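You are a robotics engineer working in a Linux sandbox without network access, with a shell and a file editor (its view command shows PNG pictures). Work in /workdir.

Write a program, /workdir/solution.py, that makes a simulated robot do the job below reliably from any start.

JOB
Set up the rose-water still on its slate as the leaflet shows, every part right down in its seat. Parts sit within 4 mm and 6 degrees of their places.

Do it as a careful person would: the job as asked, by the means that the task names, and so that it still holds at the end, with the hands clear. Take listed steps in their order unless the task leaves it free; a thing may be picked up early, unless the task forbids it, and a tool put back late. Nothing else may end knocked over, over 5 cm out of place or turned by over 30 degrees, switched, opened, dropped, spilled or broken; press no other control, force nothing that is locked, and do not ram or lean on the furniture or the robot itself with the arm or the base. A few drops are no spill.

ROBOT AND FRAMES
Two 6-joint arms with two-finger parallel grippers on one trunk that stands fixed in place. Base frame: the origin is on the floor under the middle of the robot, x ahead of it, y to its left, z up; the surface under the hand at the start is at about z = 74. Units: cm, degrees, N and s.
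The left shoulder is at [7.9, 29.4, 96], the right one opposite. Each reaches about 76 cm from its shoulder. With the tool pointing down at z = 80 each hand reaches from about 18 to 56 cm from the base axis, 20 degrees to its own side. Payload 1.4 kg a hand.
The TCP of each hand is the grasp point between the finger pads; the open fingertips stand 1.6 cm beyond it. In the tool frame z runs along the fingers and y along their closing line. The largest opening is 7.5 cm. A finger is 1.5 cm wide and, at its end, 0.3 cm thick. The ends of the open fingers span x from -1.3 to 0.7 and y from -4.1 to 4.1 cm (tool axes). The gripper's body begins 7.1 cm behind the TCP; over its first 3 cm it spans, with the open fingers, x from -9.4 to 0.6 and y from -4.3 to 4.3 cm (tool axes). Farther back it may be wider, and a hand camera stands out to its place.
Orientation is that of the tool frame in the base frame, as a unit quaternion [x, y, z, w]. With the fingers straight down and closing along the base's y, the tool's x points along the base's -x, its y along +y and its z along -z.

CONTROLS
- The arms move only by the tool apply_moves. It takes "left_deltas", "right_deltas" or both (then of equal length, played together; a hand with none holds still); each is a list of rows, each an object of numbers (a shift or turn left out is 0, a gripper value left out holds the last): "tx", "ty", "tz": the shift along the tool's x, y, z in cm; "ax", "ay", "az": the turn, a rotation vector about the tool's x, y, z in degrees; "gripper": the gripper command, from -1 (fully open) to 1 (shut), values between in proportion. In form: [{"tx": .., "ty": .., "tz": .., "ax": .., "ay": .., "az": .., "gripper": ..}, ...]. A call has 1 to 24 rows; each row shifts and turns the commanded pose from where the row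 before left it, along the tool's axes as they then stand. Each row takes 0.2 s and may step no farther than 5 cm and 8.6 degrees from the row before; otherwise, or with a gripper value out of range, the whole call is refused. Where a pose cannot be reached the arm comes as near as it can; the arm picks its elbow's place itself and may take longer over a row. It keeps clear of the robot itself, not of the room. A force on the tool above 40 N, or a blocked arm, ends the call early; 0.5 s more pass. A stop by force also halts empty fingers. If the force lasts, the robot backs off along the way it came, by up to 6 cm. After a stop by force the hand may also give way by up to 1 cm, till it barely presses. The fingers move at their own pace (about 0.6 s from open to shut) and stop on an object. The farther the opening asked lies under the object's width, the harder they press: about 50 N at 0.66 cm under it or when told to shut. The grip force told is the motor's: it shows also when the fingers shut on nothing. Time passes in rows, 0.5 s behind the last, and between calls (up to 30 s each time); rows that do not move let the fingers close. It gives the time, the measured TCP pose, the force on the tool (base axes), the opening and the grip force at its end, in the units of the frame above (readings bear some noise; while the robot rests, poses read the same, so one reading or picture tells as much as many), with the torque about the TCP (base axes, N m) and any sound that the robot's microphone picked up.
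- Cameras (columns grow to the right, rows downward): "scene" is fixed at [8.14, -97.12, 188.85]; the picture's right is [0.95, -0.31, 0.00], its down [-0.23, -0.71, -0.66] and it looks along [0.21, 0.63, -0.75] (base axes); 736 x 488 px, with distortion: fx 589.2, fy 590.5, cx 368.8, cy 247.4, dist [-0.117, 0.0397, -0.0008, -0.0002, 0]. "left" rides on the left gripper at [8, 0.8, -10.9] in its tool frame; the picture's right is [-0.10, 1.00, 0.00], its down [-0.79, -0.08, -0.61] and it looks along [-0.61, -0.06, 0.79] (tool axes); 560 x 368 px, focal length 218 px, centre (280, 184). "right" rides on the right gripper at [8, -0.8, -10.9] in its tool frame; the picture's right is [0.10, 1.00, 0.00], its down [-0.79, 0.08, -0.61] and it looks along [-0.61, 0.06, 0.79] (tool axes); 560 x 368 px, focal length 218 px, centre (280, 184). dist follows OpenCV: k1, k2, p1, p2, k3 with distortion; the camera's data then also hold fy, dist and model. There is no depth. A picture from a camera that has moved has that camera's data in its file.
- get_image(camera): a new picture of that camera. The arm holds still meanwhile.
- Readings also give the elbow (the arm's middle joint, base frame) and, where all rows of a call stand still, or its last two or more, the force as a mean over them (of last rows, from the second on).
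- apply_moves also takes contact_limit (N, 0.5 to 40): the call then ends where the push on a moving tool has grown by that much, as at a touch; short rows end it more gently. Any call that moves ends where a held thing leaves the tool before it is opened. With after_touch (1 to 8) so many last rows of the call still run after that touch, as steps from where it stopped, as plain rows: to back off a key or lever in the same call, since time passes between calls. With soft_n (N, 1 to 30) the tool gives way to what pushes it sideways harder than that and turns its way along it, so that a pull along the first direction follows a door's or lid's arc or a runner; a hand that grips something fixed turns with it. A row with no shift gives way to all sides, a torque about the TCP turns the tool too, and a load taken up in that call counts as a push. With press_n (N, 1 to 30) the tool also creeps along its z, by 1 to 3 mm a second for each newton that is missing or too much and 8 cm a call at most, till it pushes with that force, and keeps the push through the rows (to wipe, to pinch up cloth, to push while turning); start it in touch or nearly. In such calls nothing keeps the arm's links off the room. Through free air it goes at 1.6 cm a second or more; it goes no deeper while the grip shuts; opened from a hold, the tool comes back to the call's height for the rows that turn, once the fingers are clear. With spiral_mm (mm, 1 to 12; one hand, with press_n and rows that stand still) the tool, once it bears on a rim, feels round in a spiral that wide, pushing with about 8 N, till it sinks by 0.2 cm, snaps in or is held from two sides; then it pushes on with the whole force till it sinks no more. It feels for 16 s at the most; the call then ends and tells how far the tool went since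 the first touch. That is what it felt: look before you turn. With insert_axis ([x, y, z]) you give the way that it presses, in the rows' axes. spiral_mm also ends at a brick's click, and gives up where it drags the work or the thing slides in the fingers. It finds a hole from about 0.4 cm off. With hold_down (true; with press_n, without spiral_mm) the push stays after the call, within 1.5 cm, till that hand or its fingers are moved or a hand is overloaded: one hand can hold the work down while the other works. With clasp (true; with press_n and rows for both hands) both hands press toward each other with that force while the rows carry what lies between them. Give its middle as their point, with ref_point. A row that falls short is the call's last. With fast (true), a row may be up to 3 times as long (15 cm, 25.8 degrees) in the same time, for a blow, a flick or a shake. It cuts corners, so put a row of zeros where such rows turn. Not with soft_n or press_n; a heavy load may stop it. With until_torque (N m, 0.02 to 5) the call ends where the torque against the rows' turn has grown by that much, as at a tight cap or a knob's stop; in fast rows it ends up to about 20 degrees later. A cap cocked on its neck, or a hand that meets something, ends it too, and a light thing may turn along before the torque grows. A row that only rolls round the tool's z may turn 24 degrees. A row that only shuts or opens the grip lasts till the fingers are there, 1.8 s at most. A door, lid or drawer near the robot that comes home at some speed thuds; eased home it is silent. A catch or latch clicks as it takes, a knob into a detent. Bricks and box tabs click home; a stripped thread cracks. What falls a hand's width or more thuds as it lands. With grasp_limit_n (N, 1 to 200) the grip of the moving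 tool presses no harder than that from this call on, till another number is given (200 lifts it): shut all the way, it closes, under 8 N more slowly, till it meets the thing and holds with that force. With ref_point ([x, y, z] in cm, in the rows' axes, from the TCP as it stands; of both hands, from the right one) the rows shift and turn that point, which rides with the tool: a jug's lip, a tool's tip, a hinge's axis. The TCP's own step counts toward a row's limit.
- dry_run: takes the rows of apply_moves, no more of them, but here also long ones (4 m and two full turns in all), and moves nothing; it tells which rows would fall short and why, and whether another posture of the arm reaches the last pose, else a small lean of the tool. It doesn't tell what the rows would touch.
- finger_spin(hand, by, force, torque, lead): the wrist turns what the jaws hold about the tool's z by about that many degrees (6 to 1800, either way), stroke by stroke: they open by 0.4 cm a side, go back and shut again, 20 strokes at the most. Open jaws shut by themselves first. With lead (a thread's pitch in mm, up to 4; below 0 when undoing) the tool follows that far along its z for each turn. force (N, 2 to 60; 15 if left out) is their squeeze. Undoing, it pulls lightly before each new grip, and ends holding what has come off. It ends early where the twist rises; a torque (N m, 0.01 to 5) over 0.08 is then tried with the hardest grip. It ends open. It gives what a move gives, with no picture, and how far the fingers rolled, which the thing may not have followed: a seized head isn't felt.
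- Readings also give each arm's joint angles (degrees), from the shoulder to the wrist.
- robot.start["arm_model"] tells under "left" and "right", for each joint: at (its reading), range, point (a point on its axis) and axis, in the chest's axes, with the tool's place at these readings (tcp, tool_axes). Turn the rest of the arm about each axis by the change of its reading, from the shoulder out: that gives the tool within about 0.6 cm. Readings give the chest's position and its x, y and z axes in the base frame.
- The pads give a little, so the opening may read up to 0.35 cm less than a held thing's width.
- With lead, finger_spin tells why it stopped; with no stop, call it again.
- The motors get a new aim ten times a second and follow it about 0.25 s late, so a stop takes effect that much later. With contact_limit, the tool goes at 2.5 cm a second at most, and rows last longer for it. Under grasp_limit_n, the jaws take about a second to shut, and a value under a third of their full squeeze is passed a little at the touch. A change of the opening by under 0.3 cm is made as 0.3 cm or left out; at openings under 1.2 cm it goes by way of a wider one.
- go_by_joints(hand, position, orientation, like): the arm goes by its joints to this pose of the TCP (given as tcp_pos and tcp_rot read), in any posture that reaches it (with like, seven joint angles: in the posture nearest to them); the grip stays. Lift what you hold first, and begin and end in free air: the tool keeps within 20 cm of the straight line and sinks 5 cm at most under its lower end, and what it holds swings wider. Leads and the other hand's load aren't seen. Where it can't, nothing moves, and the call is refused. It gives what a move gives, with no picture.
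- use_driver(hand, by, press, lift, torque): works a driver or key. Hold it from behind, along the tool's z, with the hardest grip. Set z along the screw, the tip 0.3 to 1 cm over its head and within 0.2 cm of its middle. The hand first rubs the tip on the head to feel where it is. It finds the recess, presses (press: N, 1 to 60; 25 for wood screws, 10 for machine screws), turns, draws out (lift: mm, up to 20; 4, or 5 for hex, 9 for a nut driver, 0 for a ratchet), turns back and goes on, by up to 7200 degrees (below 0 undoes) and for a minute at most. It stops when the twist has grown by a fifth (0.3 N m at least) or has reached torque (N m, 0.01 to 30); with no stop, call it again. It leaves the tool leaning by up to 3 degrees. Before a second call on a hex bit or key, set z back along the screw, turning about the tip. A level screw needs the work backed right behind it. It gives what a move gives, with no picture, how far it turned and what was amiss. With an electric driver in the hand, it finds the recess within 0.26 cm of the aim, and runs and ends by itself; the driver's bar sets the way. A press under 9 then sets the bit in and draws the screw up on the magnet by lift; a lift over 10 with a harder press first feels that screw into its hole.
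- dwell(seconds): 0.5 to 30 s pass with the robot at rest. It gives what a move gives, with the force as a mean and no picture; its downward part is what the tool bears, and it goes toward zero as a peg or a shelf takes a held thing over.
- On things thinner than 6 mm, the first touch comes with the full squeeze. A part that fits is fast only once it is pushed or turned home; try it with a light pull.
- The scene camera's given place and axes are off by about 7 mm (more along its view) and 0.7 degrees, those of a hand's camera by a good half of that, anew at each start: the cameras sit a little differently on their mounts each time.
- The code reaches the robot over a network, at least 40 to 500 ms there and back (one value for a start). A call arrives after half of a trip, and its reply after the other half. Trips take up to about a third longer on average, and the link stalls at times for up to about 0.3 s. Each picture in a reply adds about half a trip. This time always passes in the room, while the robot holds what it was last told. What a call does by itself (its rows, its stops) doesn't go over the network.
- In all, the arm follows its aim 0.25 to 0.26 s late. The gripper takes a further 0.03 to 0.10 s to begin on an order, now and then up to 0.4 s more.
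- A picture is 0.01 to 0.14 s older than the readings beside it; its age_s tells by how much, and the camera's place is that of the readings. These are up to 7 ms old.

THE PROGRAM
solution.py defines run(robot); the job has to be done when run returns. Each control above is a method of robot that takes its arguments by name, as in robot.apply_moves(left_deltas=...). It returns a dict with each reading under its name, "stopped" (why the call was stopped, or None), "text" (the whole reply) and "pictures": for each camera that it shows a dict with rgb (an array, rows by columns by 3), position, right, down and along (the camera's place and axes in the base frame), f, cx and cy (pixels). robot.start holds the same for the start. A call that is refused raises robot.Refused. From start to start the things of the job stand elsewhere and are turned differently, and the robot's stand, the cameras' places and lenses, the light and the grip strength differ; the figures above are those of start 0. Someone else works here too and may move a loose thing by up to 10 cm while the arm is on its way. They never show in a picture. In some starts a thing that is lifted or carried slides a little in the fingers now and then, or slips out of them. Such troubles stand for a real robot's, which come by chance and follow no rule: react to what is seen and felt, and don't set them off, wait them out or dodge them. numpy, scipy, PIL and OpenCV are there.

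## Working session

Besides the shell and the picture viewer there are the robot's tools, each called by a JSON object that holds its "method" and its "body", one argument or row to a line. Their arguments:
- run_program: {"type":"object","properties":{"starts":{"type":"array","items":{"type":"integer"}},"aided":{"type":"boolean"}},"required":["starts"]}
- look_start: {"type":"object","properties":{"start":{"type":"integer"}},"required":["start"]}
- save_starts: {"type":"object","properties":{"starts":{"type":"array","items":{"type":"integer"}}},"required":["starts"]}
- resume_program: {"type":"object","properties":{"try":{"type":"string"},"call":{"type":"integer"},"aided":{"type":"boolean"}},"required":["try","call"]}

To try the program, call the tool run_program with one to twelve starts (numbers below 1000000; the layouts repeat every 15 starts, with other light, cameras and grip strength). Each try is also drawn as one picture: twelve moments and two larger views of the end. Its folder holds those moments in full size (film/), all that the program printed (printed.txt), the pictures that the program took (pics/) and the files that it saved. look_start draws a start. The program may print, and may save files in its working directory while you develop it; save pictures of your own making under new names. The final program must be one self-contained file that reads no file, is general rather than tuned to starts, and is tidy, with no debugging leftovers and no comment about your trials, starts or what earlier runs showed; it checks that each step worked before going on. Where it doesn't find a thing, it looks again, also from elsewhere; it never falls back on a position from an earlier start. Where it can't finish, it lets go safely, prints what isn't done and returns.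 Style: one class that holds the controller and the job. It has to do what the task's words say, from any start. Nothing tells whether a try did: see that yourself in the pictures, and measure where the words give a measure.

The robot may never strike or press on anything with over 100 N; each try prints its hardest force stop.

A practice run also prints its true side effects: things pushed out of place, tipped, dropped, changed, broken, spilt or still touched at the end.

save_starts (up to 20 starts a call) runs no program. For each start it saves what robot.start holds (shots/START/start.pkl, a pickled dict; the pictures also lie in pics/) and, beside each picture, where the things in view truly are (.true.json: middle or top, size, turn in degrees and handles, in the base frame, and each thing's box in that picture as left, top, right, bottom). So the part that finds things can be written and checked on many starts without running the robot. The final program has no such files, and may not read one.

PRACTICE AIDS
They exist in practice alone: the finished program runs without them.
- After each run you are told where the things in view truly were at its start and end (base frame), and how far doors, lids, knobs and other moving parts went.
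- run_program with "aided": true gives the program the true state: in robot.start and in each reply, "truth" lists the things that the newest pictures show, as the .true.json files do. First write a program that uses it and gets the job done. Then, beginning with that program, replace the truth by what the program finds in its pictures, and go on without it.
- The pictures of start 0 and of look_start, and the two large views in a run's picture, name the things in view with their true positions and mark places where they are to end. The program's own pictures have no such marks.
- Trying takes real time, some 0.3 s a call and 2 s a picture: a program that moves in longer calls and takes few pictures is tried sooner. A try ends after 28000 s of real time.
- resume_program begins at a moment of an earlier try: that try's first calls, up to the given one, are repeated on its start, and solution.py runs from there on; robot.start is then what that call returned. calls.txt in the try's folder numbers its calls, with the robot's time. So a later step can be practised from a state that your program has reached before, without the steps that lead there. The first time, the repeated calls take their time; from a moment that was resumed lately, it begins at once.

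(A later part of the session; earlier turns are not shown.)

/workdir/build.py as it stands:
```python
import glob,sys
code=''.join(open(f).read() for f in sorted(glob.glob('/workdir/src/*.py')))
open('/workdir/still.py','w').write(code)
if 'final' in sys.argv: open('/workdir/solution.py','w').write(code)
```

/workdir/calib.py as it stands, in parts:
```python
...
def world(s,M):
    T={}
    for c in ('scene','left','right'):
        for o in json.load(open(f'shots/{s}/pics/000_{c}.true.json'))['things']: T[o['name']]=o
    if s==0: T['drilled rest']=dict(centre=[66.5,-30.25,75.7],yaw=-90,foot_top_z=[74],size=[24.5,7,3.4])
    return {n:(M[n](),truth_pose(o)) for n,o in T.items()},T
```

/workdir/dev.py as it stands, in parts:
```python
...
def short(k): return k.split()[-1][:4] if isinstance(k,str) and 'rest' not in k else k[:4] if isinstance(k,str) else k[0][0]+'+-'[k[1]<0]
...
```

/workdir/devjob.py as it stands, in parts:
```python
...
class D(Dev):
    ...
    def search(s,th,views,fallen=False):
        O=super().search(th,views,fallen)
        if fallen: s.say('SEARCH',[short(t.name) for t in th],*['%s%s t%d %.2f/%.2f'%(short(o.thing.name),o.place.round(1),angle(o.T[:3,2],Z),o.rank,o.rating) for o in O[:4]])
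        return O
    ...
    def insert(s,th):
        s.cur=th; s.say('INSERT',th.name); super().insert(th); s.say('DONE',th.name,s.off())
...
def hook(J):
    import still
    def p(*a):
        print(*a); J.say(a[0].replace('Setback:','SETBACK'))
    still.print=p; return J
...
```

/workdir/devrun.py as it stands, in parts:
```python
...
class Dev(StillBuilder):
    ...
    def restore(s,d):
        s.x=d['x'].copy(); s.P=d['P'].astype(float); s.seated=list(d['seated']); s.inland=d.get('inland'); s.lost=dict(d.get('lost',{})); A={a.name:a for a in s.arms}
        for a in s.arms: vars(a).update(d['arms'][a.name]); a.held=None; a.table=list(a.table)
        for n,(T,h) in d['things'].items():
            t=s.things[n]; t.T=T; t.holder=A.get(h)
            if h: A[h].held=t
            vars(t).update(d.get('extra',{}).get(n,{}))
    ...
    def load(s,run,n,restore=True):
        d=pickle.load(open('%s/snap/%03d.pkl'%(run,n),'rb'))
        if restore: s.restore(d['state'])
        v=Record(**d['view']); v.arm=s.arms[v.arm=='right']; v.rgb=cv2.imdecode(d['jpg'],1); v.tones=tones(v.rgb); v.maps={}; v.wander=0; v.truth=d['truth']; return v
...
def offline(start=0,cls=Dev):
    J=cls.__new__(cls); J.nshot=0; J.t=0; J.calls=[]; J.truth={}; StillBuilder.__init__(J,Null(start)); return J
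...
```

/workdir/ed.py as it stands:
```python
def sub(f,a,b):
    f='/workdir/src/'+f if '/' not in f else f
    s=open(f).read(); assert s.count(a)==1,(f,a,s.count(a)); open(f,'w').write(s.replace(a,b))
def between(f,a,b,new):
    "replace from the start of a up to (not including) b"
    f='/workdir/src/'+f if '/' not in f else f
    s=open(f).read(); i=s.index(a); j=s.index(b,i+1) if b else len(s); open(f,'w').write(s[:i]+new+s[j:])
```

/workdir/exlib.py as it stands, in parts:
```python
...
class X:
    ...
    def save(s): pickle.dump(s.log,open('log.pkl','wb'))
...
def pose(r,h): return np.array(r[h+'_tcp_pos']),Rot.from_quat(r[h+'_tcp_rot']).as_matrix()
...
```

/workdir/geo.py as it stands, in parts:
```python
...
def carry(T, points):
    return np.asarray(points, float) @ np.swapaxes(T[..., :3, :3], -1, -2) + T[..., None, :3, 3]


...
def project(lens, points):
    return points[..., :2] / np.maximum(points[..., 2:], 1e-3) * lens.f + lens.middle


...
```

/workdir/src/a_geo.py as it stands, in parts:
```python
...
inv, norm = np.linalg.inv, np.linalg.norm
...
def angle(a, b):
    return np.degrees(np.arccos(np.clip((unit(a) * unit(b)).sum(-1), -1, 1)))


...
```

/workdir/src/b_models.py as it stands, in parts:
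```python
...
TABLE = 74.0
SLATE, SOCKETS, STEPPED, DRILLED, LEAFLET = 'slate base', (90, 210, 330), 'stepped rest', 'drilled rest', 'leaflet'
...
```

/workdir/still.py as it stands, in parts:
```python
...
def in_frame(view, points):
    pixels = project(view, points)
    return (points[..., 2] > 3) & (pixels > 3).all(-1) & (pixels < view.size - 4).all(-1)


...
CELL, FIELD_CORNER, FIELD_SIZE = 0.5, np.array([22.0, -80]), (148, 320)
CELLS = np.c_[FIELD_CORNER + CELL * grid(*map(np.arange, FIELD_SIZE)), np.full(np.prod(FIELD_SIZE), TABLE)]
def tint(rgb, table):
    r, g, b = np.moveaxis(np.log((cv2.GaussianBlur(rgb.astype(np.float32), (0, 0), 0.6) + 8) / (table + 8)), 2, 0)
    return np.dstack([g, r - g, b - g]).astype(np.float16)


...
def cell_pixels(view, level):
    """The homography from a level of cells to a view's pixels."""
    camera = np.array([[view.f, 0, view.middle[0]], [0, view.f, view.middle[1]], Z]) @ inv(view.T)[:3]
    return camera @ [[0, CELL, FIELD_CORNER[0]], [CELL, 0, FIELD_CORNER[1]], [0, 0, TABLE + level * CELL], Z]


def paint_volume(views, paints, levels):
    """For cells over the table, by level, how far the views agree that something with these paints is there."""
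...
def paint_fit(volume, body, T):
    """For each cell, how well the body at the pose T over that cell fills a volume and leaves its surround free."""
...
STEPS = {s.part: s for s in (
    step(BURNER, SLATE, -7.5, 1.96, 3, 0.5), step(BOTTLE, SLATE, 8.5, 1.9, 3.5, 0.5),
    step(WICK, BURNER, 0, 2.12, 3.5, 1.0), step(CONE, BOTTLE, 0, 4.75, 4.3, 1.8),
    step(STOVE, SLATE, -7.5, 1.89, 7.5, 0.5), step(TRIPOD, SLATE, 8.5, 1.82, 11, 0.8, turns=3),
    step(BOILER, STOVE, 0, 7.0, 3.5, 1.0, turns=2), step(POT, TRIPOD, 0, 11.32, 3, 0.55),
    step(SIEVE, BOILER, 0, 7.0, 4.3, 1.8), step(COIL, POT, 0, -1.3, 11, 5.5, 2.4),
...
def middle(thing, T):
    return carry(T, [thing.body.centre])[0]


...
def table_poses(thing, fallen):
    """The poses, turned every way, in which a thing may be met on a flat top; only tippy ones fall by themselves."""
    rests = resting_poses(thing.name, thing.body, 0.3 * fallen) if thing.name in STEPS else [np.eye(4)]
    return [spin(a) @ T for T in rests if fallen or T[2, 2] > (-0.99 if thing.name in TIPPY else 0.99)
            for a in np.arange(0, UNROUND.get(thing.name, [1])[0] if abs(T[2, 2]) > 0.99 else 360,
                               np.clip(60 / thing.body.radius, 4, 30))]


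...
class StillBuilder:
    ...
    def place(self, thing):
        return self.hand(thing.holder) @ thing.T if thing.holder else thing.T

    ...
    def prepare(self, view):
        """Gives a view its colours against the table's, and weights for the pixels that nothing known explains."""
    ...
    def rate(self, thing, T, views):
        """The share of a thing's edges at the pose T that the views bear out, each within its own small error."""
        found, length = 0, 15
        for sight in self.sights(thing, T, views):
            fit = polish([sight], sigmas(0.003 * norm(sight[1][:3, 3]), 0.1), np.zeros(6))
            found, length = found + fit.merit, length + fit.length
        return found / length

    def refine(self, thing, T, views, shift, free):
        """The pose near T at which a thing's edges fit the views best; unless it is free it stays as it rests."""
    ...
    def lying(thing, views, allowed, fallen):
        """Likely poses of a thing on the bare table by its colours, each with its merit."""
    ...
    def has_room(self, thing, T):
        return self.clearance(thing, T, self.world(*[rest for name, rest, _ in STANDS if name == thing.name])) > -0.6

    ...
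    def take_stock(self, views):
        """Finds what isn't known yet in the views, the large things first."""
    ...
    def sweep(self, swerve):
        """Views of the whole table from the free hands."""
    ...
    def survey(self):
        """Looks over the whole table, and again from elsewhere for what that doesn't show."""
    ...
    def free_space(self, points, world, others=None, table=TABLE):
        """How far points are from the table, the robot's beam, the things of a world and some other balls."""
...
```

View /workdir/runs/048_start105/film.png

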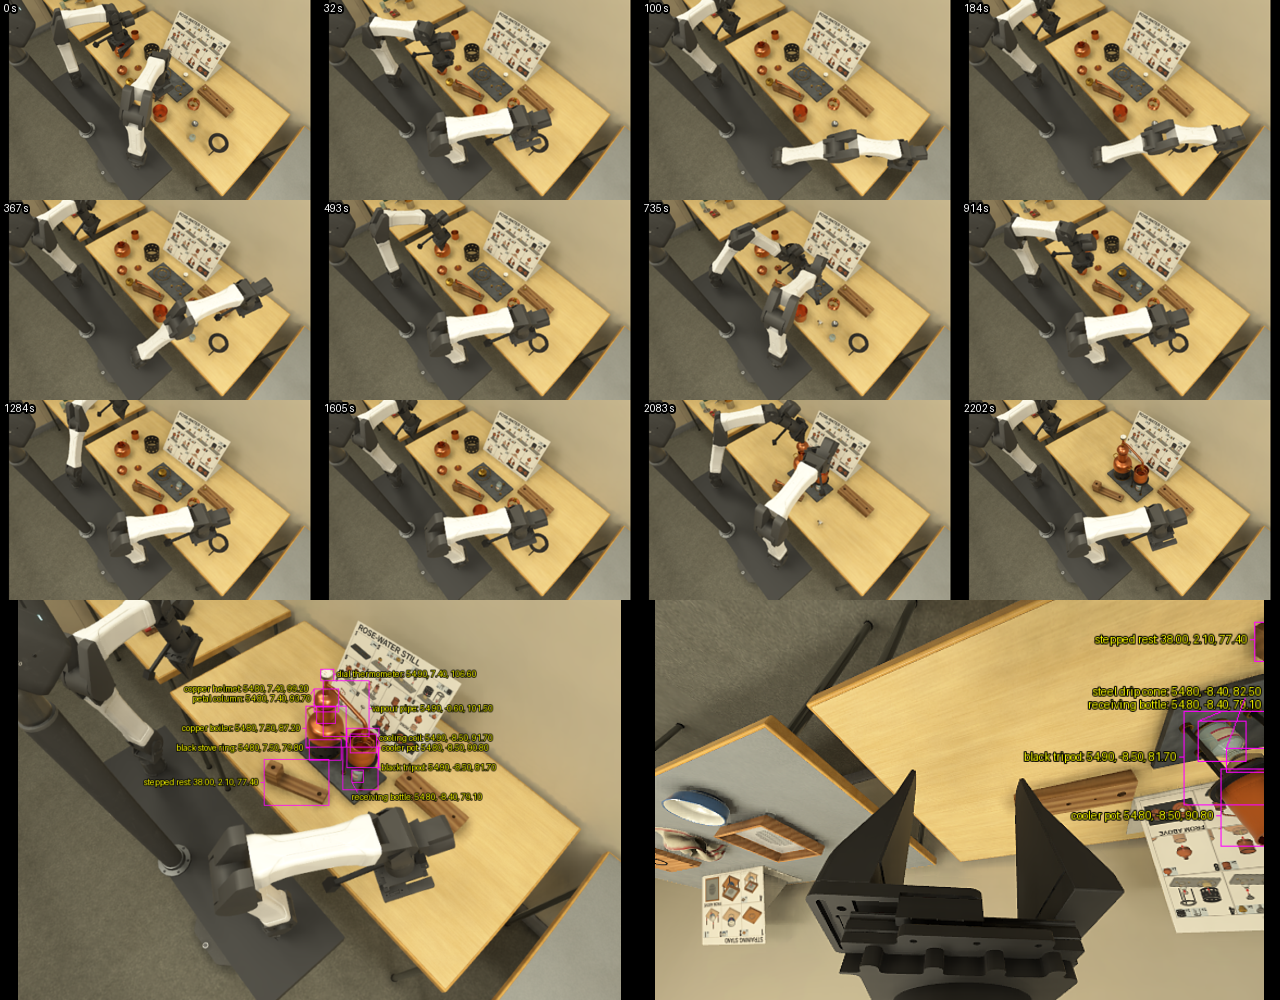

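View /workdir/runs/048_start108/film.png

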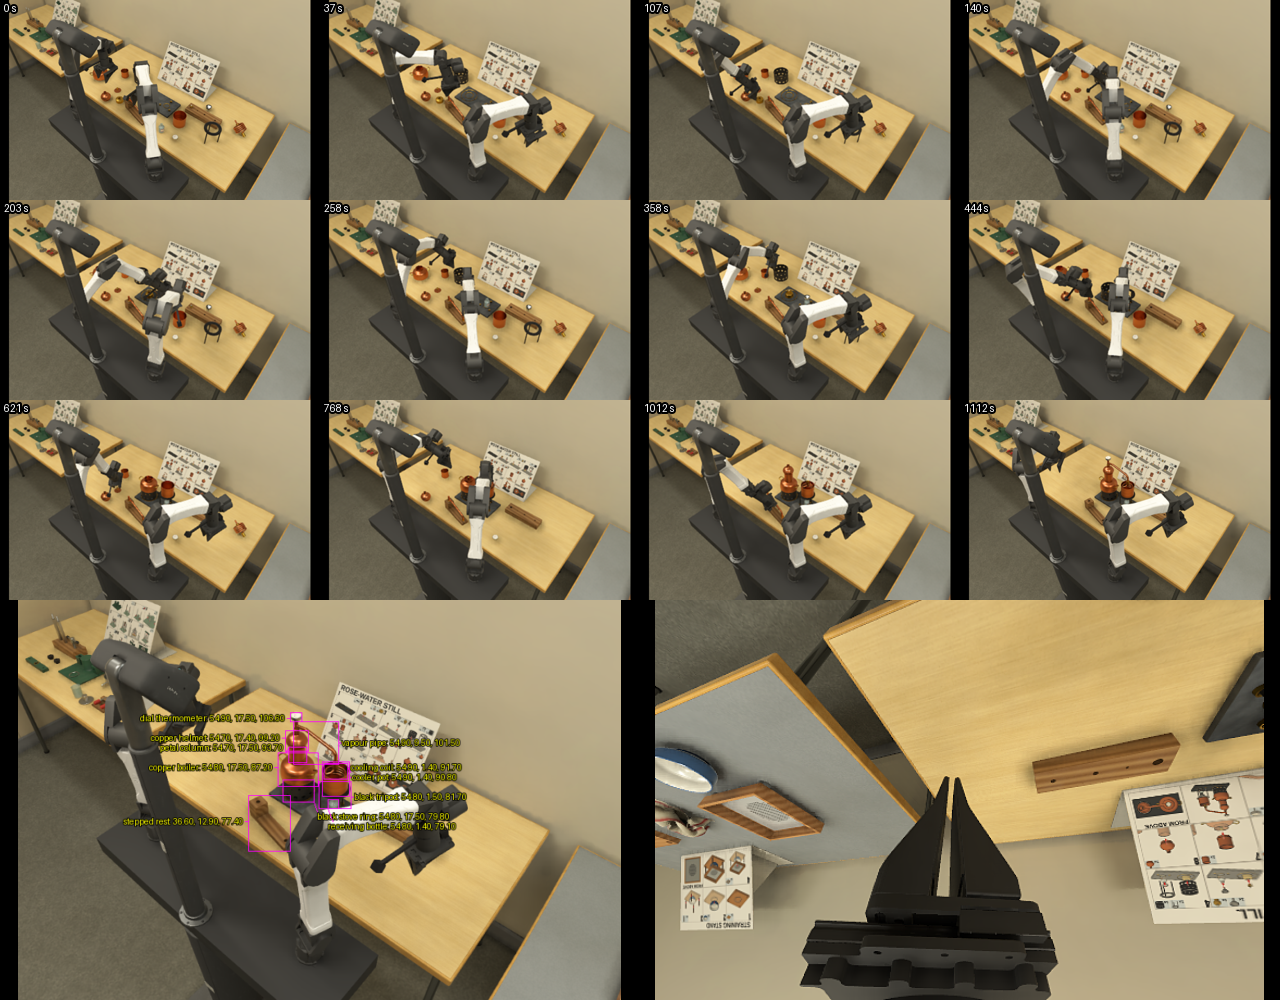

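```bash
cd /workdir && head -5 runs/048_start105/calls.txt; python3 - <<'E'
L=[l.split() for l in open('/workdir/runs/048_start105/calls.txt')]
print(L[1])
out=''
for l in L:
    s=' '.join(l)
    out+= 'I' if 'get_image' in s else 'm' if 'apply' in s else 'D' if 'dwell' in s else '?'
print(out)
for l in L[::25]: print(' '.join(l))
E
```

```text
1 12.7 s apply_moves
2 13.9 s apply_moves
3 16.5 s apply_moves
4 16.6 s get_image
5 20.2 s apply_moves
['2', '13.9', 's', 'apply_moves']
mmmImImImImImImImmmImImImImImImImImImImImImImImmImImmImmImImmImImImmImmImmImmImImImmImImImImImImmImImImmImImImImImmImImImmmmImImImImmmImImmmmmImmmImImImmImImmImmIImmIImmmmIImmmImImImImmImImmImmIImmIImmmmIIDmmImImImmmImImImImImImImImImImImImImmImImImImImImImImImImImImImImmImImImImImmImImmImmImImImmImmImmImmImImImImmImImImmImImImmImImImImmImImImImImImmImImImmmImImImmImImImmIImmmIImmmmIIDmmImImImImImImImmmImImImImImImImmImImImmImImImmIImmIImmmmIImmmImImImImmImImmImmIImmmIImmmmIImmmImImImImmImImmImmIImmIImmmmIImmmImImImImmImmImmImmIImmIImmmmIImmmImImImmImImmImmIImmmmIImmIImmIImmmmIImmmImImImmImImmImmIImmmIImmmmIImmmImImImmImImmImmIImmIImmIImmIImmmmIImmmImImImImmImImmImmIImmIImmmmIImmmImImImmImImImmIImmIImmmmIImmmImImImImmImImmImmIImmIImmmmIImmmImImImmImImImmIImmIImmIImmIImmmmIImm
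1 12.7 s apply_moves
26 49.2 s get_image
51 187.3 s get_image
76 398.4 s apply_moves
101 537.1 s apply_moves
126 668.9 s apply_moves
151 706.9 s get_image
176 750.5 s apply_moves
201 783.5 s apply_moves
226 874.0 s apply_moves
251 935.1 s apply_moves
276 1058.9 s apply_moves
301 1248.2 s apply_moves
326 1374.1 s get_image
351 1492.2 s apply_moves
376 1549.0 s get_image
401 1599.5 s get_image
426 1654.2 s get_image
451 1693.5 s get_image
476 1730.7 s apply_moves
501 1771.9 s get_image
526 1814.5 s apply_moves
551 1858.2 s get_image
576 1894.2 s apply_moves
601 1932.4 s get_image
626 1967.5 s apply_moves
651 2001.2 s apply_moves
676 2040.8 s get_image
701 2083.3 s get_image
726 2114.7 s apply_moves
751 2152.8 s get_image
776 2185.9 s apply_moves
```

```bash
cd /workdir && sed -n 118,160p devjob.py; cat devrun.py; sed -n 145,234p src/d_image.py
```

```text
    finally: report(J)
def carry_on(robot,run,n):
    J=hook(resumed(robot,run,n))
    try:
        for _ in range(20):
            for name in J.undone()[:1]: J.say('MOVE',name); J.move(J.things[name])
    finally: J.stand_back(); report(J)
def first(robot,count):
    J=hook(D(robot))
    try:
        J.survey()
        for n in STEPS: J.move(J.things[n],True)
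        for n in list(STEPS)[:count]: J.move(J.things[n])
    except Setback as e: print('GAVE UP',e)
    J.stand_back()
"dev wrapper: logs looks and calls"
from dev import *
import os
class Dev(StillBuilder):
    def __init__(s,robot):
        s.nshot=0; s.t=0; s.calls=[]; s.truth={}; super().__init__(robot); os.makedirs('snap',exist_ok=True)
    def read(s,reply):
        s.t=reply.get('time_s',0); s.last=reply; return super().read(reply)
    def state(s):
        return dict(x=s.x.copy(),P=s.P.copy(),seated=list(s.seated),lost=dict(s.lost),inland=None if s.inland is None else s.inland.astype(np.float16),things={n:(t.T,t.holder and t.holder.name) for n,t in s.things.items()},extra={n:{k:v for k,v in vars(t).items() if k in('gap','misses','laid')} for n,t in s.things.items()},
          arms={a.name:{k:v for k,v in vars(a).items() if k!='held'} for a in s.arms})
    def restore(s,d):
        s.x=d['x'].copy(); s.P=d['P'].astype(float); s.seated=list(d['seated']); s.inland=d.get('inland'); s.lost=dict(d.get('lost',{})); A={a.name:a for a in s.arms}
        for a in s.arms: vars(a).update(d['arms'][a.name]); a.held=None; a.table=list(a.table)
        for n,(T,h) in d['things'].items():
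            t=s.things[n]; t.T=T; t.holder=A.get(h)
            if h: A[h].held=t
            vars(t).update(d.get('extra',{}).get(n,{}))
    def shoot(s,arm):
        g=s.robot.get_image; box=[]
        class Spy:
            def get_image(_,**k): box.append(g(**k)); return box[0]
        r=s.robot; s.robot=Spy()
        try: v=super().shoot(arm)
        finally: s.robot=r
        for o in box[0].get('truth',[]): s.truth[o['name']]=o
        s.nshot+=1; v.n=s.nshot
        d={k:x for k,x in vars(v).items() if k not in('arm','tones','maps','rgb')}; d['arm']=arm.name
        pickle.dump(dict(view=d,state=s.state(),truth=box[0].get('truth'),t=s.t,jpg=cv2.imencode('.png',v.rgb)[1]),open('snap/%03d.pkl'%v.n,'wb'))
        return v
    def load(s,run,n,restore=True):
        d=pickle.load(open('%s/snap/%03d.pkl'%(run,n),'rb'))
        if restore: s.restore(d['state'])
        v=Record(**d['view']); v.arm=s.arms[v.arm=='right']; v.rgb=cv2.imdecode(d['jpg'],1); v.tones=tones(v.rgb); v.maps={}; v.wander=0; v.truth=d['truth']; return v
class Null:
    def __init__(s,start=0): s.start=pickle.load(open(f'/workdir/shots/{start}/start.pkl','rb'))
def offline(start=0,cls=Dev):
    J=cls.__new__(cls); J.nshot=0; J.t=0; J.calls=[]; J.truth={}; StillBuilder.__init__(J,Null(start)); return J
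def save(J,tag): pickle.dump(J.state(),open('snap/%s.pkl'%tag,'wb'))


# Each paint's range of brightness, redness and blueness, as logarithms against the table's colour.
PAINTS = {'slate': (-1.3, -.55, -.18, 0, .15, .42), 'brass': (-1.3, .1, 0, .36, -1.3, -.25),
          'black': (-2.6, -1, -.12, .12, -.2, .35), 'copper': (-2, -.2, .3, 1.4, -.9, .05),
          'wood': (-1.3, -.4, .1, .27, -.3, .02), 'steel': (-1.1, .25, -.15, -.02, .12, .4),
          'glass': (-.55, -.05, -.22, -.07, .17, .35), 'white': (-.1, .4, -.15, -.05, .22, .42),
          'table': (-.45, .3, -.14, .05, -.1, .1)}
CELL, FIELD_CORNER, FIELD_SIZE = 0.5, np.array([22.0, -80]), (148, 320)
CELLS = np.c_[FIELD_CORNER + CELL * grid(*map(np.arange, FIELD_SIZE)), np.full(np.prod(FIELD_SIZE), TABLE)]


def tint(rgb, table):
    r, g, b = np.moveaxis(np.log((cv2.GaussianBlur(rgb.astype(np.float32), (0, 0), 0.6) + 8) / (table + 8)), 2, 0)
    return np.dstack([g, r - g, b - g]).astype(np.float16)


def paint_share(view, paint):
    """How well each pixel fits a paint."""
    low, high = np.array(PAINTS[paint], np.float32).reshape(3, 2).T
    tints = view.tint.astype(np.float32)
    off = (tints - np.clip(tints, low, high)) / np.float32([0.15, 0.04, 0.07])
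    return np.exp(-0.5 * (off ** 2).sum(-1))


def cell_pixels(view, level):
    """The homography from a level of cells to a view's pixels."""
    camera = np.array([[view.f, 0, view.middle[0]], [0, view.f, view.middle[1]], Z]) @ inv(view.T)[:3]
    return camera @ [[0, CELL, FIELD_CORNER[0]], [CELL, 0, FIELD_CORNER[1]], [0, 0, TABLE + level * CELL], Z]


def paint_volume(views, paints, levels):
    """For cells over the table, by level, how far the views agree that something with these paints is there."""
    total = np.zeros((levels, *FIELD_SIZE, 2), np.float32)
    for view in views:
        share = np.max([paint_share(view, paint) for paint in paints], axis=0)
        trust = view.open * (1 - share * view.explained) + (1 - view.open) * share * (1 - view.explained)
        layer = np.dstack([trust * (share - 0.3), trust]).astype(np.float32)
        seen = carry(inv(view.T), CELLS)
        weight = ((seen[:, 2] > 3) * 45 / np.maximum(norm(seen, axis=1), 30)).reshape(*FIELD_SIZE, 1).astype(np.float32)
        for k in range(levels):
            total[k] += weight * cv2.warpPerspective(layer, cell_pixels(view, k), FIELD_SIZE[::-1],
                                                     flags=cv2.INTER_LINEAR | cv2.WARP_INVERSE_MAP)
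    return total[..., 0] / (total[..., 1] + 0.4)


def table_top(views, axes):
    """How far each cell lies inside the rim of the table that the views show, a rectangle along the given axes."""
    bare = cv2.erode(np.uint8(paint_volume(views, ['table'], 1)[0] > 0.2), np.ones((3, 3)))
    labels, cells = cv2.connectedComponents(bare)[1].ravel(), (CELLS @ axes)[:, :2]
    top = cells[labels == np.bincount(labels)[1:].argmax() + 1]
    return np.minimum(cells - top.min(0), top.max(0) - cells).min(1).clip(0)


def paint_fit(volume, body, T):
    """For each cell, how well the body at the pose T over that cell fills a volume and leaves its surround free."""
    skin = body.skin[carry(T, body.skin[:, :3])[:, 2] < (len(volume) - 1) * CELL]
    skin = skin[(np.arange(60) * 0.618 % 1 * len(skin)).astype(int)]
    inside, halo, foot = (carry(T, skin[:, :3] + out * skin[:, 3:]) for out in (-0.1, 1.2, 2.5))
    halo = np.vstack([halo, foot * [1, 1, 0]])
    halo = halo[(body.distance(carry(inv(T), halo)) > 0.9) & (halo[:, 2] > -0.5)]
    fit, padded = 0, np.pad(volume, ((0, 0), (50, 50), (50, 50)))
    for points, weight in ((inside, 1), (halo, -0.75)):
        for i, j, k in np.round(points / CELL).astype(int) + [50, 50, 0]:
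            level = padded[np.clip(k, 0, len(volume) - 1)]
            fit = fit + level[i:i + FIELD_SIZE[0], j:j + FIELD_SIZE[1]] * np.float32(weight / len(points))
    return fit


def tumble_fit(volume, body, seeds, rng):
    """Poses through some seed points, turned any way, at which a body fills a volume well, and how well."""
    skin = body.skin[(np.arange(50) * 0.618 % 1 * len(body.skin)).astype(int)]
    inside, halo = skin[:, :3] - 0.1 * skin[:, 3:], skin[:, :3] + 1.2 * skin[:, 3:]
    points = np.vstack([inside, halo[body.distance(halo) > 0.9]])

    def merit(T):
        cells = np.round((carry(T, points) - CELLS[0]) / CELL).astype(int)
        i, j, k = np.moveaxis(np.clip(cells, 0, [FIELD_SIZE[0] - 1, FIELD_SIZE[1] - 1, len(volume) - 1]), -1, 0)
        values = volume[k, i, j]
        return values[:, :50].mean(1) - 0.75 * values[:, 50:].mean(1) - (cells[:, :50, 2] < 0).mean(1)

    R = Rotation.from_quat(rng.normal(size=(20000, 4))).as_matrix()
    T = pose(rng.choice(seeds, len(R)), R) @ pose(-rng.choice(inside, len(R)))
    T = T[np.argsort(-merit(T))[:400]]
    for size in np.linspace(1, 0.15, 50):
        varied = T @ twist(size * rng.normal(size=(len(T), 6)) * np.repeat([0.5, 0.5 / body.radius], 3), body.centre)
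        T = np.where((merit(varied) > merit(T))[:, None, None], varied, T)
    return T, merit(T)
```

```bash
cd /workdir && cp solution.py final_048.py && cat >> devjob.py <<'E'
def surveyed(robot):
    "only the first sweep and stock-taking"
    J=hook(D(robot)); views=J.sweep(0); J.take_stock(views); save(J,'stock')
    out=[]
    for n,t in J.things.items():
        o=J.truth.get(n)
        if t.T is None: out.append(short(n)+' MISSING')
        elif o and n!=LEAFLET and norm(middle(t,t.T)[:2]-o['centre'][:2])>2: out.append('%s off %s'%(short(n),(middle(t,t.T)-o['centre']).round(1)))
    print('STOCK',out or 'all found')
E
cat > solution.py <<'E'
import sys; sys.path.insert(0,'/workdir')
from devjob import *
def run(robot): surveyed(robot)
E
ls shots | head -30; du -sh runs; df -h . | tail -1; ls runs/043_start75/snap | head -3; ls -d runs/*/snap | wc -l
```

```text
0
1
10
11
12
13
14
2
23
3
38
4
5
53
6
68
7
8
83
9
98
9.9G	runs
/dev/vda        252G   12G   70G  14% /
001.pkl
002.pkl
003.pkl
95
```

{"method": "run_program", "body": {
  "starts": [105],
  "aided": true
}}

```text
start 105: the program ran to its end; ended at 56 s after 32 calls; force stops 0; side effects: none; picture: runs/049_start105/film.png
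truly, at the start (base frame, cm): spirit burner middle [34.0, 17.0, 75.6], turned -85.0 degrees; wick holder middle [66.5, -20.5, 77.9], turned -90.0 degrees; black stove ring middle [60.6, 25.6, 78.0], turned 0.0 degrees; copper boiler middle [46.6, 43.3, 78.4], turned -141.0 degrees; petal sieve middle [46.0, 23.6, 75.4], turned 92.0 degrees; petal column middle [63.4, 49.8, 76.9], turned 87.0 degrees; copper helmet middle [35.5, 27.7, 77.4], turned -86.0 degrees; receiving bottle middle [37.2, -37.7, 77.3], turned 175.0 degrees; steel drip cone middle [44.2, -33.0, 75.9], turned 127.0 degrees; black tripod middle [42.7, -49.6, 79.9], turned -137.0 degrees; cooler pot middle [33.3, -14.9, 77.8], turned -178.0 degrees; cooling coil middle [51.9, -24.0, 79.9], turned -92.0 degrees; vapour pipe middle [38.3, 2.2, 79.7], turned -65.0 degrees; dial thermometer middle [65.9, -4.0, 75.5], turned -69.0 degrees; stepped rest middle [38.3, 2.2, 77.4], turned -65.0 degrees; slate base middle [54.8, 0.0, 75.3], turned -90.0 degrees
truly, at the end (base frame, cm): spirit burner middle [34.0, 17.0, 75.6], turned -85.0 degrees; wick holder middle [66.5, -20.5, 77.9], turned -90.0 degrees; black stove ring middle [60.6, 25.6, 78.0], turned 0.0 degrees; copper boiler middle [46.6, 43.3, 78.4], turned -141.0 degrees; petal sieve middle [46.0, 23.6, 75.4], turned 92.0 degrees; petal column middle [63.4, 49.8, 76.9], turned 87.0 degrees; copper helmet middle [35.5, 27.7, 77.4], turned -86.0 degrees; receiving bottle middle [37.2, -37.7, 77.3], turned 175.0 degrees; steel drip cone middle [44.2, -33.0, 75.9], turned 127.0 degrees; black tripod middle [42.7, -49.6, 79.9], turned -137.0 degrees; cooler pot middle [33.3, -14.9, 77.8], turned -178.0 degrees; cooling coil middle [51.9,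 -24.0, 79.9], turned -92.0 degrees; vapour pipe middle [38.3, 2.2, 79.7], turned -65.0 degrees; dial thermometer middle [65.9, -4.0, 75.5], turned -69.0 degrees; stepped rest middle [38.3, 2.2, 77.4], turned -65.0 degrees; drilled rest middle [66.5, -30.2, 75.7], turned -90.0 degrees
STOCK ['cone MISSING']
```

```bash
cd /workdir && cat dev.py | head -40; cat > t80.py <<'E'
from devjob import *
run=sys.argv[1]; name=[n for n in STEPS if short(n)==sys.argv[2]][0]
J=offline(int(run.split('start')[1])%15); R='/workdir/runs/'+run
views=[J.load(R,n,False) for n in range(1,15)]
J.restore(pickle.load(open(R+'/snap/stock.pkl','rb')))
tr={o['name']:o for v in views for o in v.truth}
th=J.things[name]; th.T=None; c=np.array(tr[name]['centre']); print(tr[name])
for v in views: J.prepare(v)
T=pose([*c[:2],TABLE]); T=J.refine(th,T,views,.5,False); print('at truth',T[:3,3],J.rate(th,T,views),J.has_room(th,T))
allowed=((J.inland > 1.2) & (CELLS[:, 0] < 87) & (J.free_space(CELLS + Z, J.world()) > 0)).reshape(FIELD_SIZE)
for f in (False,True):
    print([(round(float(m),2),middle(th,T).round(0).tolist(),int(angle(T[:3,2],Z))) for m,T in J.lying(th,views,allowed,f)])
    for o in J.search([th],views,f)[:5]: print(f,o.place.round(1),int(angle(o.T[:3,2],Z)),'%.2f %.2f %.2f'%(o.merit,o.rating,o.rank))
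tiles=[]
for v in views:
    p=carry(inv(v.T),[c])
    if in_frame(v,p)[0]:
        u=project(v,p)[0].round().astype(int); im=np.pad(v.rgb,((30,30),(30,30),(0,0)))[u[1]:u[1]+60,u[0]:u[0]+60]
        tiles.append(cv2.resize(im,None,fx=5,fy=5,interpolation=cv2.INTER_CUBIC)); print(v.n,norm(p).round(),np.percentile(v.tint[u[1]-4:u[1]+5,u[0]-4:u[0]+5].reshape(-1,3).astype(float),[10,50,90],axis=0).T.round(2).tolist())
cv2.imwrite('v/a.png',np.hstack(tiles)[...,::-1])
E
python3 t80.py 049_start105 cone
```

```text
"dev helpers: replay, truth, overlays"
from still import *
import pickle,json,vw,time,sys,glob
np.set_printoptions(precision=2,suppress=True,linewidth=200)
def truth_pose(o,body=None):
    return pose([*o['centre'][:2],o['foot_top_z'][0]],turn(Z,o['yaw']))
def truths(s):
    T={}
    for c in ('scene','left','right'):
        for o in json.load(open(f'/workdir/shots/{s%15}/pics/000_{c}.true.json'))['things']: T[o['name']]=o
    return T
def overlay(J,view,scale=2,only=None,crop=None,gamma=.8):
    im=((view.rgb[...,::-1]/255.)**gamma*255).astype(np.uint8); o=np.zeros(2)
    shown=J.show_edges(view,J.stage(view))
    if crop is not None:
        c,span=crop; c=carry(inv(view.T),[c])[0]; u=project(view,c); h=span*view.f/c[2]/2; scale=scale/(2*h); o=u-h
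        im=cv2.warpAffine(im,np.array([[scale,0,-o[0]*scale],[0,scale,-o[1]*scale]]),(int(round(2*h*scale)),)*2,flags=cv2.INTER_CUBIC)
    else:
        im=cv2.warpAffine(im,np.array([[scale,0,0],[0,scale,0]],float),(int(560*scale),int(368*scale)),flags=cv2.INTER_CUBIC)
    for it in shown:
        if only is not None and it.key not in only: continue
        for u in (project(view,carry(it.T,it.edges[:,:3]))-o)*scale:
            if abs(u).max()<4000: cv2.circle(im,(int(u[0]*16),int(u[1]*16)),13,(255,255,0),-1,cv2.LINE_AA,4)
    return np.ascontiguousarray(im[::-1,::-1])
def short(k): return k.split()[-1][:4] if isinstance(k,str) and 'rest' not in k else k[:4] if isinstance(k,str) else k[0][0]+'+-'[k[1]<0]
def sup(view): return ' '.join('%s %.2f/%d'%(short(k),s.share,s.length) for k,s in view.support.items())
{'name': 'steel drip cone', 'centre': [44.2, -33.0, 75.9], 'size': [4.0, 4.0, 3.8], 'yaw': 127.0, 'tilt': 0, 'foot_top_z': [74.0, 77.8]}
at truth [ 45.56 -32.5   74.1 ] 0.5832587409436146 True
[(0.34, [69.0, -70.0, 75.0], 62), (0.33, [64.0, -69.0, 75.0], 62), (0.33, [65.0, -70.0, 75.0], 62), (0.3, [81.0, -69.0, 75.0], 62), (0.3, [76.0, -70.0, 75.0], 62), (0.3, [69.0, -70.0, 75.0], 62)]
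False [ 80.7 -69.7  75.4] 62 0.30 0.13 0.22
False [ 70.  -67.8  75.3] 62 0.34 0.12 0.22
False [ 75.  -70.5  75.2] 62 0.30 0.12 0.21
False [ 64.4 -67.8  75.3] 62 0.33 0.09 0.19
False [ 65.9 -69.8  75.3] 62 0.33 0.08 0.17
[(0.34, [69.0, -70.0, 75.0], 62), (0.33, [64.0, -69.0, 75.0], 62), (0.33, [65.0, -70.0, 75.0], 62), (0.3, [81.0, -69.0, 75.0], 62), (0.3, [76.0, -70.0, 75.0], 62), (0.3, [69.0, -70.0, 75.0], 62), (0.29, [85.0, -69.0, 75.0], 62), (0.28, [67.0, -71.0, 75.0], 62), (0.28, [51.0, -70.0, 75.0], 62), (0.28, [59.0, -69.0, 75.0], 62), (0.27, [52.0, -69.0, 76.0], 180), (0.27, [59.0, -70.0, 75.0], 62), (0.27, [76.0, -70.0, 75.0], 62), (0.27, [50.0, -69.0, 75.0], 62), (0.27, [80.0, -70.0, 75.0], 62), (0.26, [56.0, -70.0, 75.0], 62), (0.26, [51.0, -70.0, 75.0], 62), (0.26, [63.0, -70.0, 75.0], 62), (0.26, [61.0, -69.0, 76.0], 180), (0.26, [58.0, -69.0, 76.0], 180), (0.26, [53.0, -69.0, 75.0], 62), (0.25, [78.0, -71.0, 75.0], 62), (0.25, [66.0, -70.0, 76.0], 180), (0.25, [84.0, -70.0, 75.0], 62), (0.25, [54.0, -70.0, 75.0], 62), (0.25, [73.0, -71.0, 75.0], 62), (0.25, [82.0, -71.0, 75.0], 62), (0.25, [71.0, -71.0, 75.0], 62), (0.24, [74.0, -71.0, 75.0], 62), (0.24, [66.0, -70.0, 76.0], 0)]
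True [ 47.2 -69.3  75.2] 62 0.28 0.27 0.36
True [ 55.9 -69.2  75.3] 62 0.27 0.20 0.28
True [ 80.4 -71.2  75.2] 62 0.27 0.17 0.25
True [ 76.9 -69.8  75.3] 62 0.27 0.14 0.22
True [ 52.3 -68.4  75.2] 62 0.26 0.14 0.21
2 97.0 [[-0.36, -0.0, 0.03], [-0.01, -0.0, 0.01], [0.0, 0.03, 0.08]]
5 63.0 [[-0.22, -0.07, 0.04], [-0.01, 0.0, 0.01], [-0.02, 0.01, 0.04]]
6 65.0 [[-0.45, -0.12, 0.01], [-0.03, -0.01, 0.01], [-0.03, 0.01, 0.1]]
8 41.0 [[-0.63, -0.34, -0.24], [-0.01, 0.02, 0.04], [-0.11, -0.05, 0.09]]
9 39.0 [[-0.43, -0.32, -0.23], [0.02, 0.03, 0.04], [-0.09, -0.07, -0.05]]
11 40.0 [[-0.3, -0.17, -0.05], [-0.01, 0.02, 0.03], [-0.05, -0.02, 0.07]]
14 42.0 [[-0.47, -0.25, -0.15], [-0.04, 0.01, 0.02], [-0.06, -0.02, 0.11]]
```

View /workdir/v/a.png

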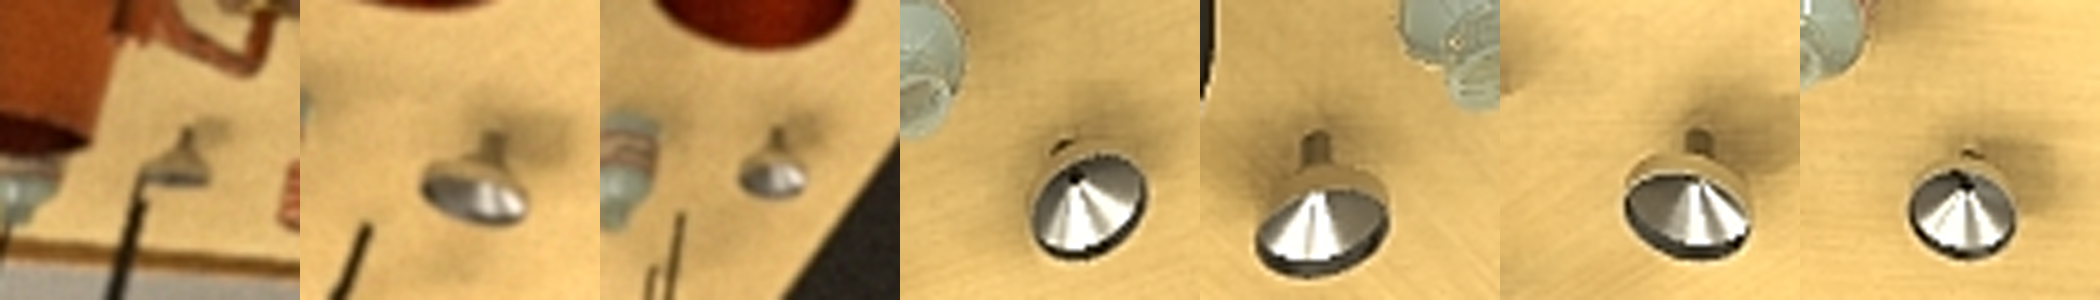

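```bash
cd /workdir && cat > t81.py <<'E'
from devjob import *
run=sys.argv[1]; name=[n for n in STEPS if short(n)==sys.argv[2]][0]
J=offline(int(run.split('start')[1])%15); R='/workdir/runs/'+run
views=[J.load(R,n,False) for n in range(1,15)]
J.restore(pickle.load(open(R+'/snap/stock.pkl','rb')))
tr={o['name']:o for v in views for o in v.truth}
th=J.things[name]; th.T=None; c=np.array(tr[name]['centre'])
for v in views: J.prepare(v)
tab=paint_volume(views,['table'],1)[0]; inl=J.inland.reshape(FIELD_SIZE).astype(float)
poses=table_poses(th,False); vol=paint_volume(views,set(th.body.paint),12)
fits=np.array([paint_fit(vol,th.body,T) for T in poses]).max(0)
i,j=((c[:2]+[1.3,.5]-FIELD_CORNER)/CELL).round().astype(int); print('merit at truth',fits[i-3:i+4,j-3:j+4].max())
top=CELLS[J.inland>0]; print(top.min(0),top.max(0))
ortho=np.zeros((*FIELD_SIZE,4),np.float32)
for v in views:
    w=(carry(inv(v.T),CELLS)[:,2]>3).reshape(*FIELD_SIZE,1)
    ortho+=w*cv2.warpPerspective(np.dstack([v.rgb*v.open[...,None],v.open]).astype(np.float32),cell_pixels(v,0),FIELD_SIZE[::-1],flags=cv2.INTER_LINEAR|cv2.WARP_INVERSE_MAP)
g=lambda a:np.repeat((a.clip(0,1)*255).astype(np.uint8)[...,None],3,2)
im=np.vstack([np.hstack([(ortho[...,2::-1]/(ortho[...,3:]+1e-3)).astype(np.uint8),g(tab+.3)]),np.hstack([g((inl>0)*.5+.5*(tab>.2)),g(fits*2.5)])])
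cv2.imwrite('v/a.png',cv2.resize(im,None,fx=2.5,fy=2.5,interpolation=cv2.INTER_NEAREST))
E
python3 t81.py 049_start105 cone
```

```text
merit at truth 0.23431842
[ 29.  -72.5  74. ] [95.5 71.  74. ]
```

View /workdir/v/a.png

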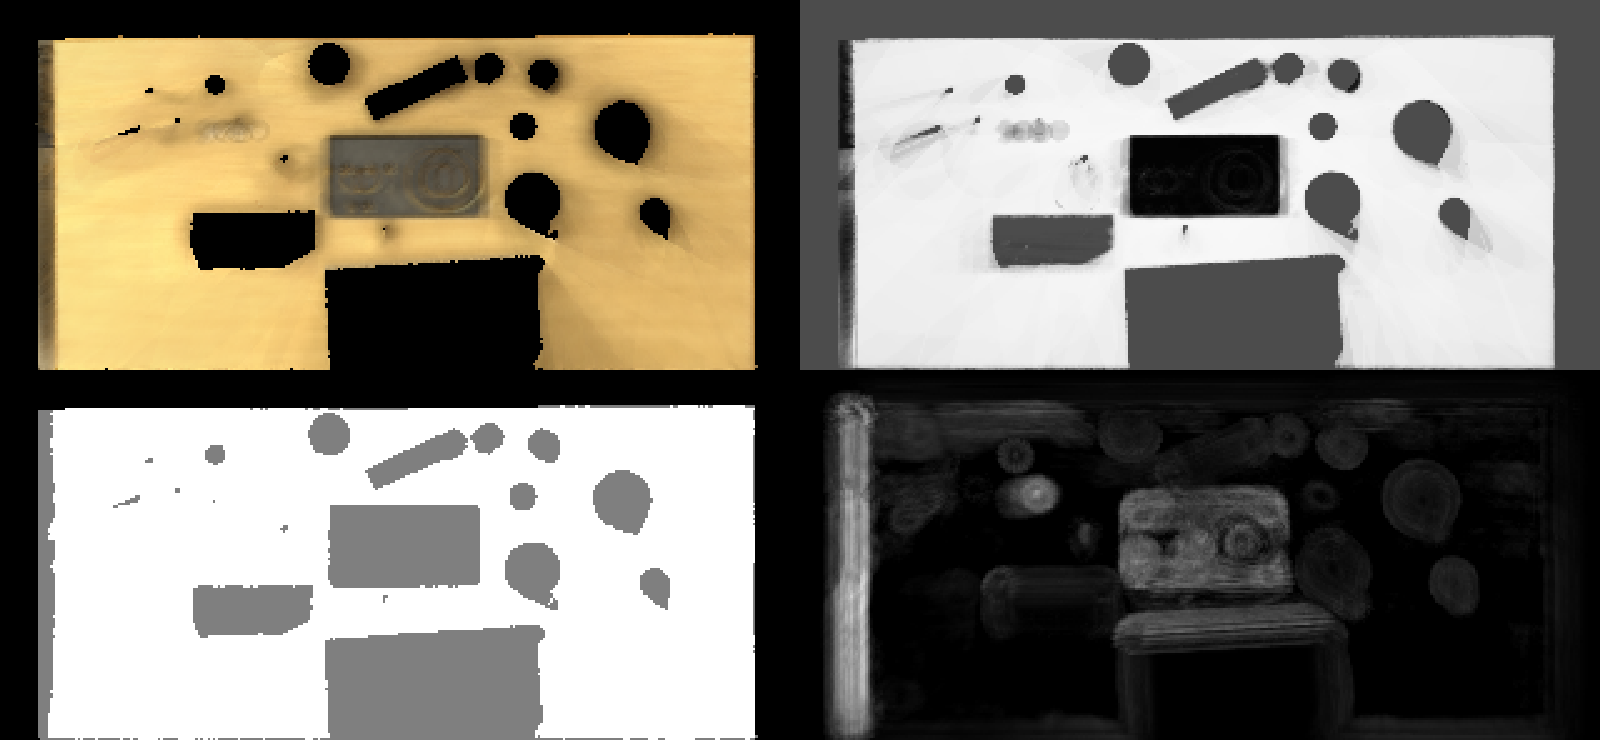

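```bash
cd /workdir && cat > e1.py <<'E'
from ed import *
sub('d_image.py','''    return np.minimum(cells - top.min(0), top.max(0) - cells).min(1).clip(0)
''','''    lanes = [[along[across // 4 == lane] for lane in np.unique(across // 4)] for along, across in (top.T, top.T[::-1])]
    low, high = ([np.median([end(lane) for lane in way]) for way in lanes] for end in (np.min, np.max))
    return np.minimum(cells - low, high - cells).min(1).clip(0)
''')
E
python3 e1.py && python3 build.py && cat > t82.py <<'E'
"replay the first stock-taking of saved runs"
import os; os.environ['OMP_NUM_THREADS']=os.environ['OPENBLAS_NUM_THREADS']='1'
from devjob import *
import still
cv2.setNumThreads(1)
new=still.table_top
def both(views,axes):
    bare = cv2.erode(np.uint8(paint_volume(views, ['table'], 1)[0] > 0.2), np.ones((3, 3)))
    labels, cells = cv2.connectedComponents(bare)[1].ravel(), (CELLS @ axes)[:, :2]
    top = cells[labels == np.bincount(labels)[1:].argmax() + 1]
    r=new(views,axes); t=cells[r>0]
    both.txt='old y %.1f %.1f x %.1f %.1f | new y %.1f %.1f (w %.1f) x %.1f %.1f'%(top[:,0].min(),top[:,0].max(),top[:,1].min(),top[:,1].max(),t[:,0].min(),t[:,0].max(),np.ptp(t[:,0]),t[:,1].min(),t[:,1].max()); return r
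still.table_top=both
for run in sys.argv[1:]:
    R='/workdir/runs/'+run
    try:
        J=offline(int(run.split('start')[1])%15)
        views=[J.load(R,n) for n in range(1,15)]
    except Exception as e: print(run,'skip',repr(e)[:60]); continue
    tr={o['name']:o for v in views for o in v.truth or []}
    J.take_stock(views); out=[]
    d={n:middle(t,t.T)[:2]-tr[n]['centre'][:2] for n,t in J.things.items() if t.T is not None and n in tr and n!=LEAFLET}
    m=np.median(list(d.values()),axis=0) if d else 0
    for n,t in J.things.items():
        if t.T is None: out.append(short(n)+' MISSING')
        elif n in d and norm(d[n]-m)>2: out.append('%s off %s'%(short(n),(d[n]-m).round(1)))
    print(run,both.txt,out,flush=True)
E
python3 - <<'E'
import glob,os
R={}
for d in sorted(glob.glob('/workdir/runs/*/snap/survey.pkl')):
    r=d.split('/')[3]
    if int(r[:3])>=25 and os.path.exists(f'/workdir/runs/{r}/snap/001.pkl'): R[r.split('start')[1]]=r
L=['049_start105']+list(R.values())[::-1]; print(len(L))
open('/workdir/l0','w').write(' '.join(L[0::2])); open('/workdir/l1','w').write(' '.join(L[1::2]))
E
(python3 t82.py $(cat l0) > o0.txt 2>&1 &) ; (python3 t82.py $(cat l1) > o1.txt 2>&1 &); sleep 560; cat o0.txt o1.txt
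```

```text
44
049_start105 old y -70.5 73.0 x 29.1 95.9 | new y -69.7 69.3 (w 139.0) x 29.8 95.3 []
043_start76 old y -75.0 66.5 x 27.5 95.5 | new y -74.0 65.0 (w 139.0) x 28.0 95.5 []
043_start70 old y -66.6 75.6 x 26.7 95.9 | new y -64.3 74.7 (w 139.0) x 27.3 95.2 []
043_start65 old y -61.4 80.1 x 27.0 95.6 | new y -60.0 80.1 (w 140.0) x 27.5 95.4 ['hold MISSING']
042_start74 old y -75.2 65.4 x 28.4 96.2 | new y -74.1 64.4 (w 138.5) x 29.4 95.1 []
042_start72 old y -76.4 65.6 x 28.4 95.6 | new y -73.5 65.1 (w 138.5) x 29.0 95.5 []
042_start67 old y -64.8 75.7 x 27.9 95.6 | new y -64.4 75.1 (w 139.5) x 28.5 95.4 []
042_start63 old y -80.5 61.0 x 26.7 96.2 | new y -79.0 59.1 (w 138.1) x 27.4 95.0 []
038_start61 old y -75.9 70.6 x 27.1 95.6 | new y -73.9 64.1 (w 138.0) x 28.0 95.4 []
038_start59 old y -75.2 65.3 x 28.2 96.1 | new y -74.3 64.4 (w 138.7) x 28.5 95.2 []
043_start77 old y -59.3 79.7 x 33.4 96.2 | new y -59.1 79.4 (w 138.5) x 34.2 95.2 []
043_start75 old y -70.5 71.5 x 28.8 95.9 | new y -69.7 69.3 (w 139.0) x 29.7 95.3 []
043_start69 old y -67.1 75.8 x 32.1 95.9 | new y -65.0 74.7 (w 139.7) x 32.8 95.2 ['hold MISSING']
043_start64 old y -60.1 80.0 x 34.0 95.6 | new y -59.1 79.9 (w 139.0) x 34.5 95.5 []
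042_start73 old y -76.3 66.2 x 27.1 95.7 | new y -74.4 63.7 (w 138.0) x 28.3 95.4 []
042_start71 old y -79.4 61.3 x 27.8 95.7 | new y -79.3 59.6 (w 139.0) x 28.6 95.4 []
042_start66 old y -66.2 74.8 x 27.6 95.7 | new y -64.8 74.2 (w 139.0) x 28.4 95.3 []
042_start62 old y -60.1 79.7 x 33.7 96.2 | new y -59.6 79.4 (w 139.0) x 34.2 95.2 []
038_start60 old y -70.4 70.6 x 29.1 95.9 | new y -69.3 69.3 (w 138.6) x 30.0 95.2 []
038_start58 old y -76.5 65.5 x 27.5 95.5 | new y -74.5 64.0 (w 138.5) x 28.0 95.5 []
```

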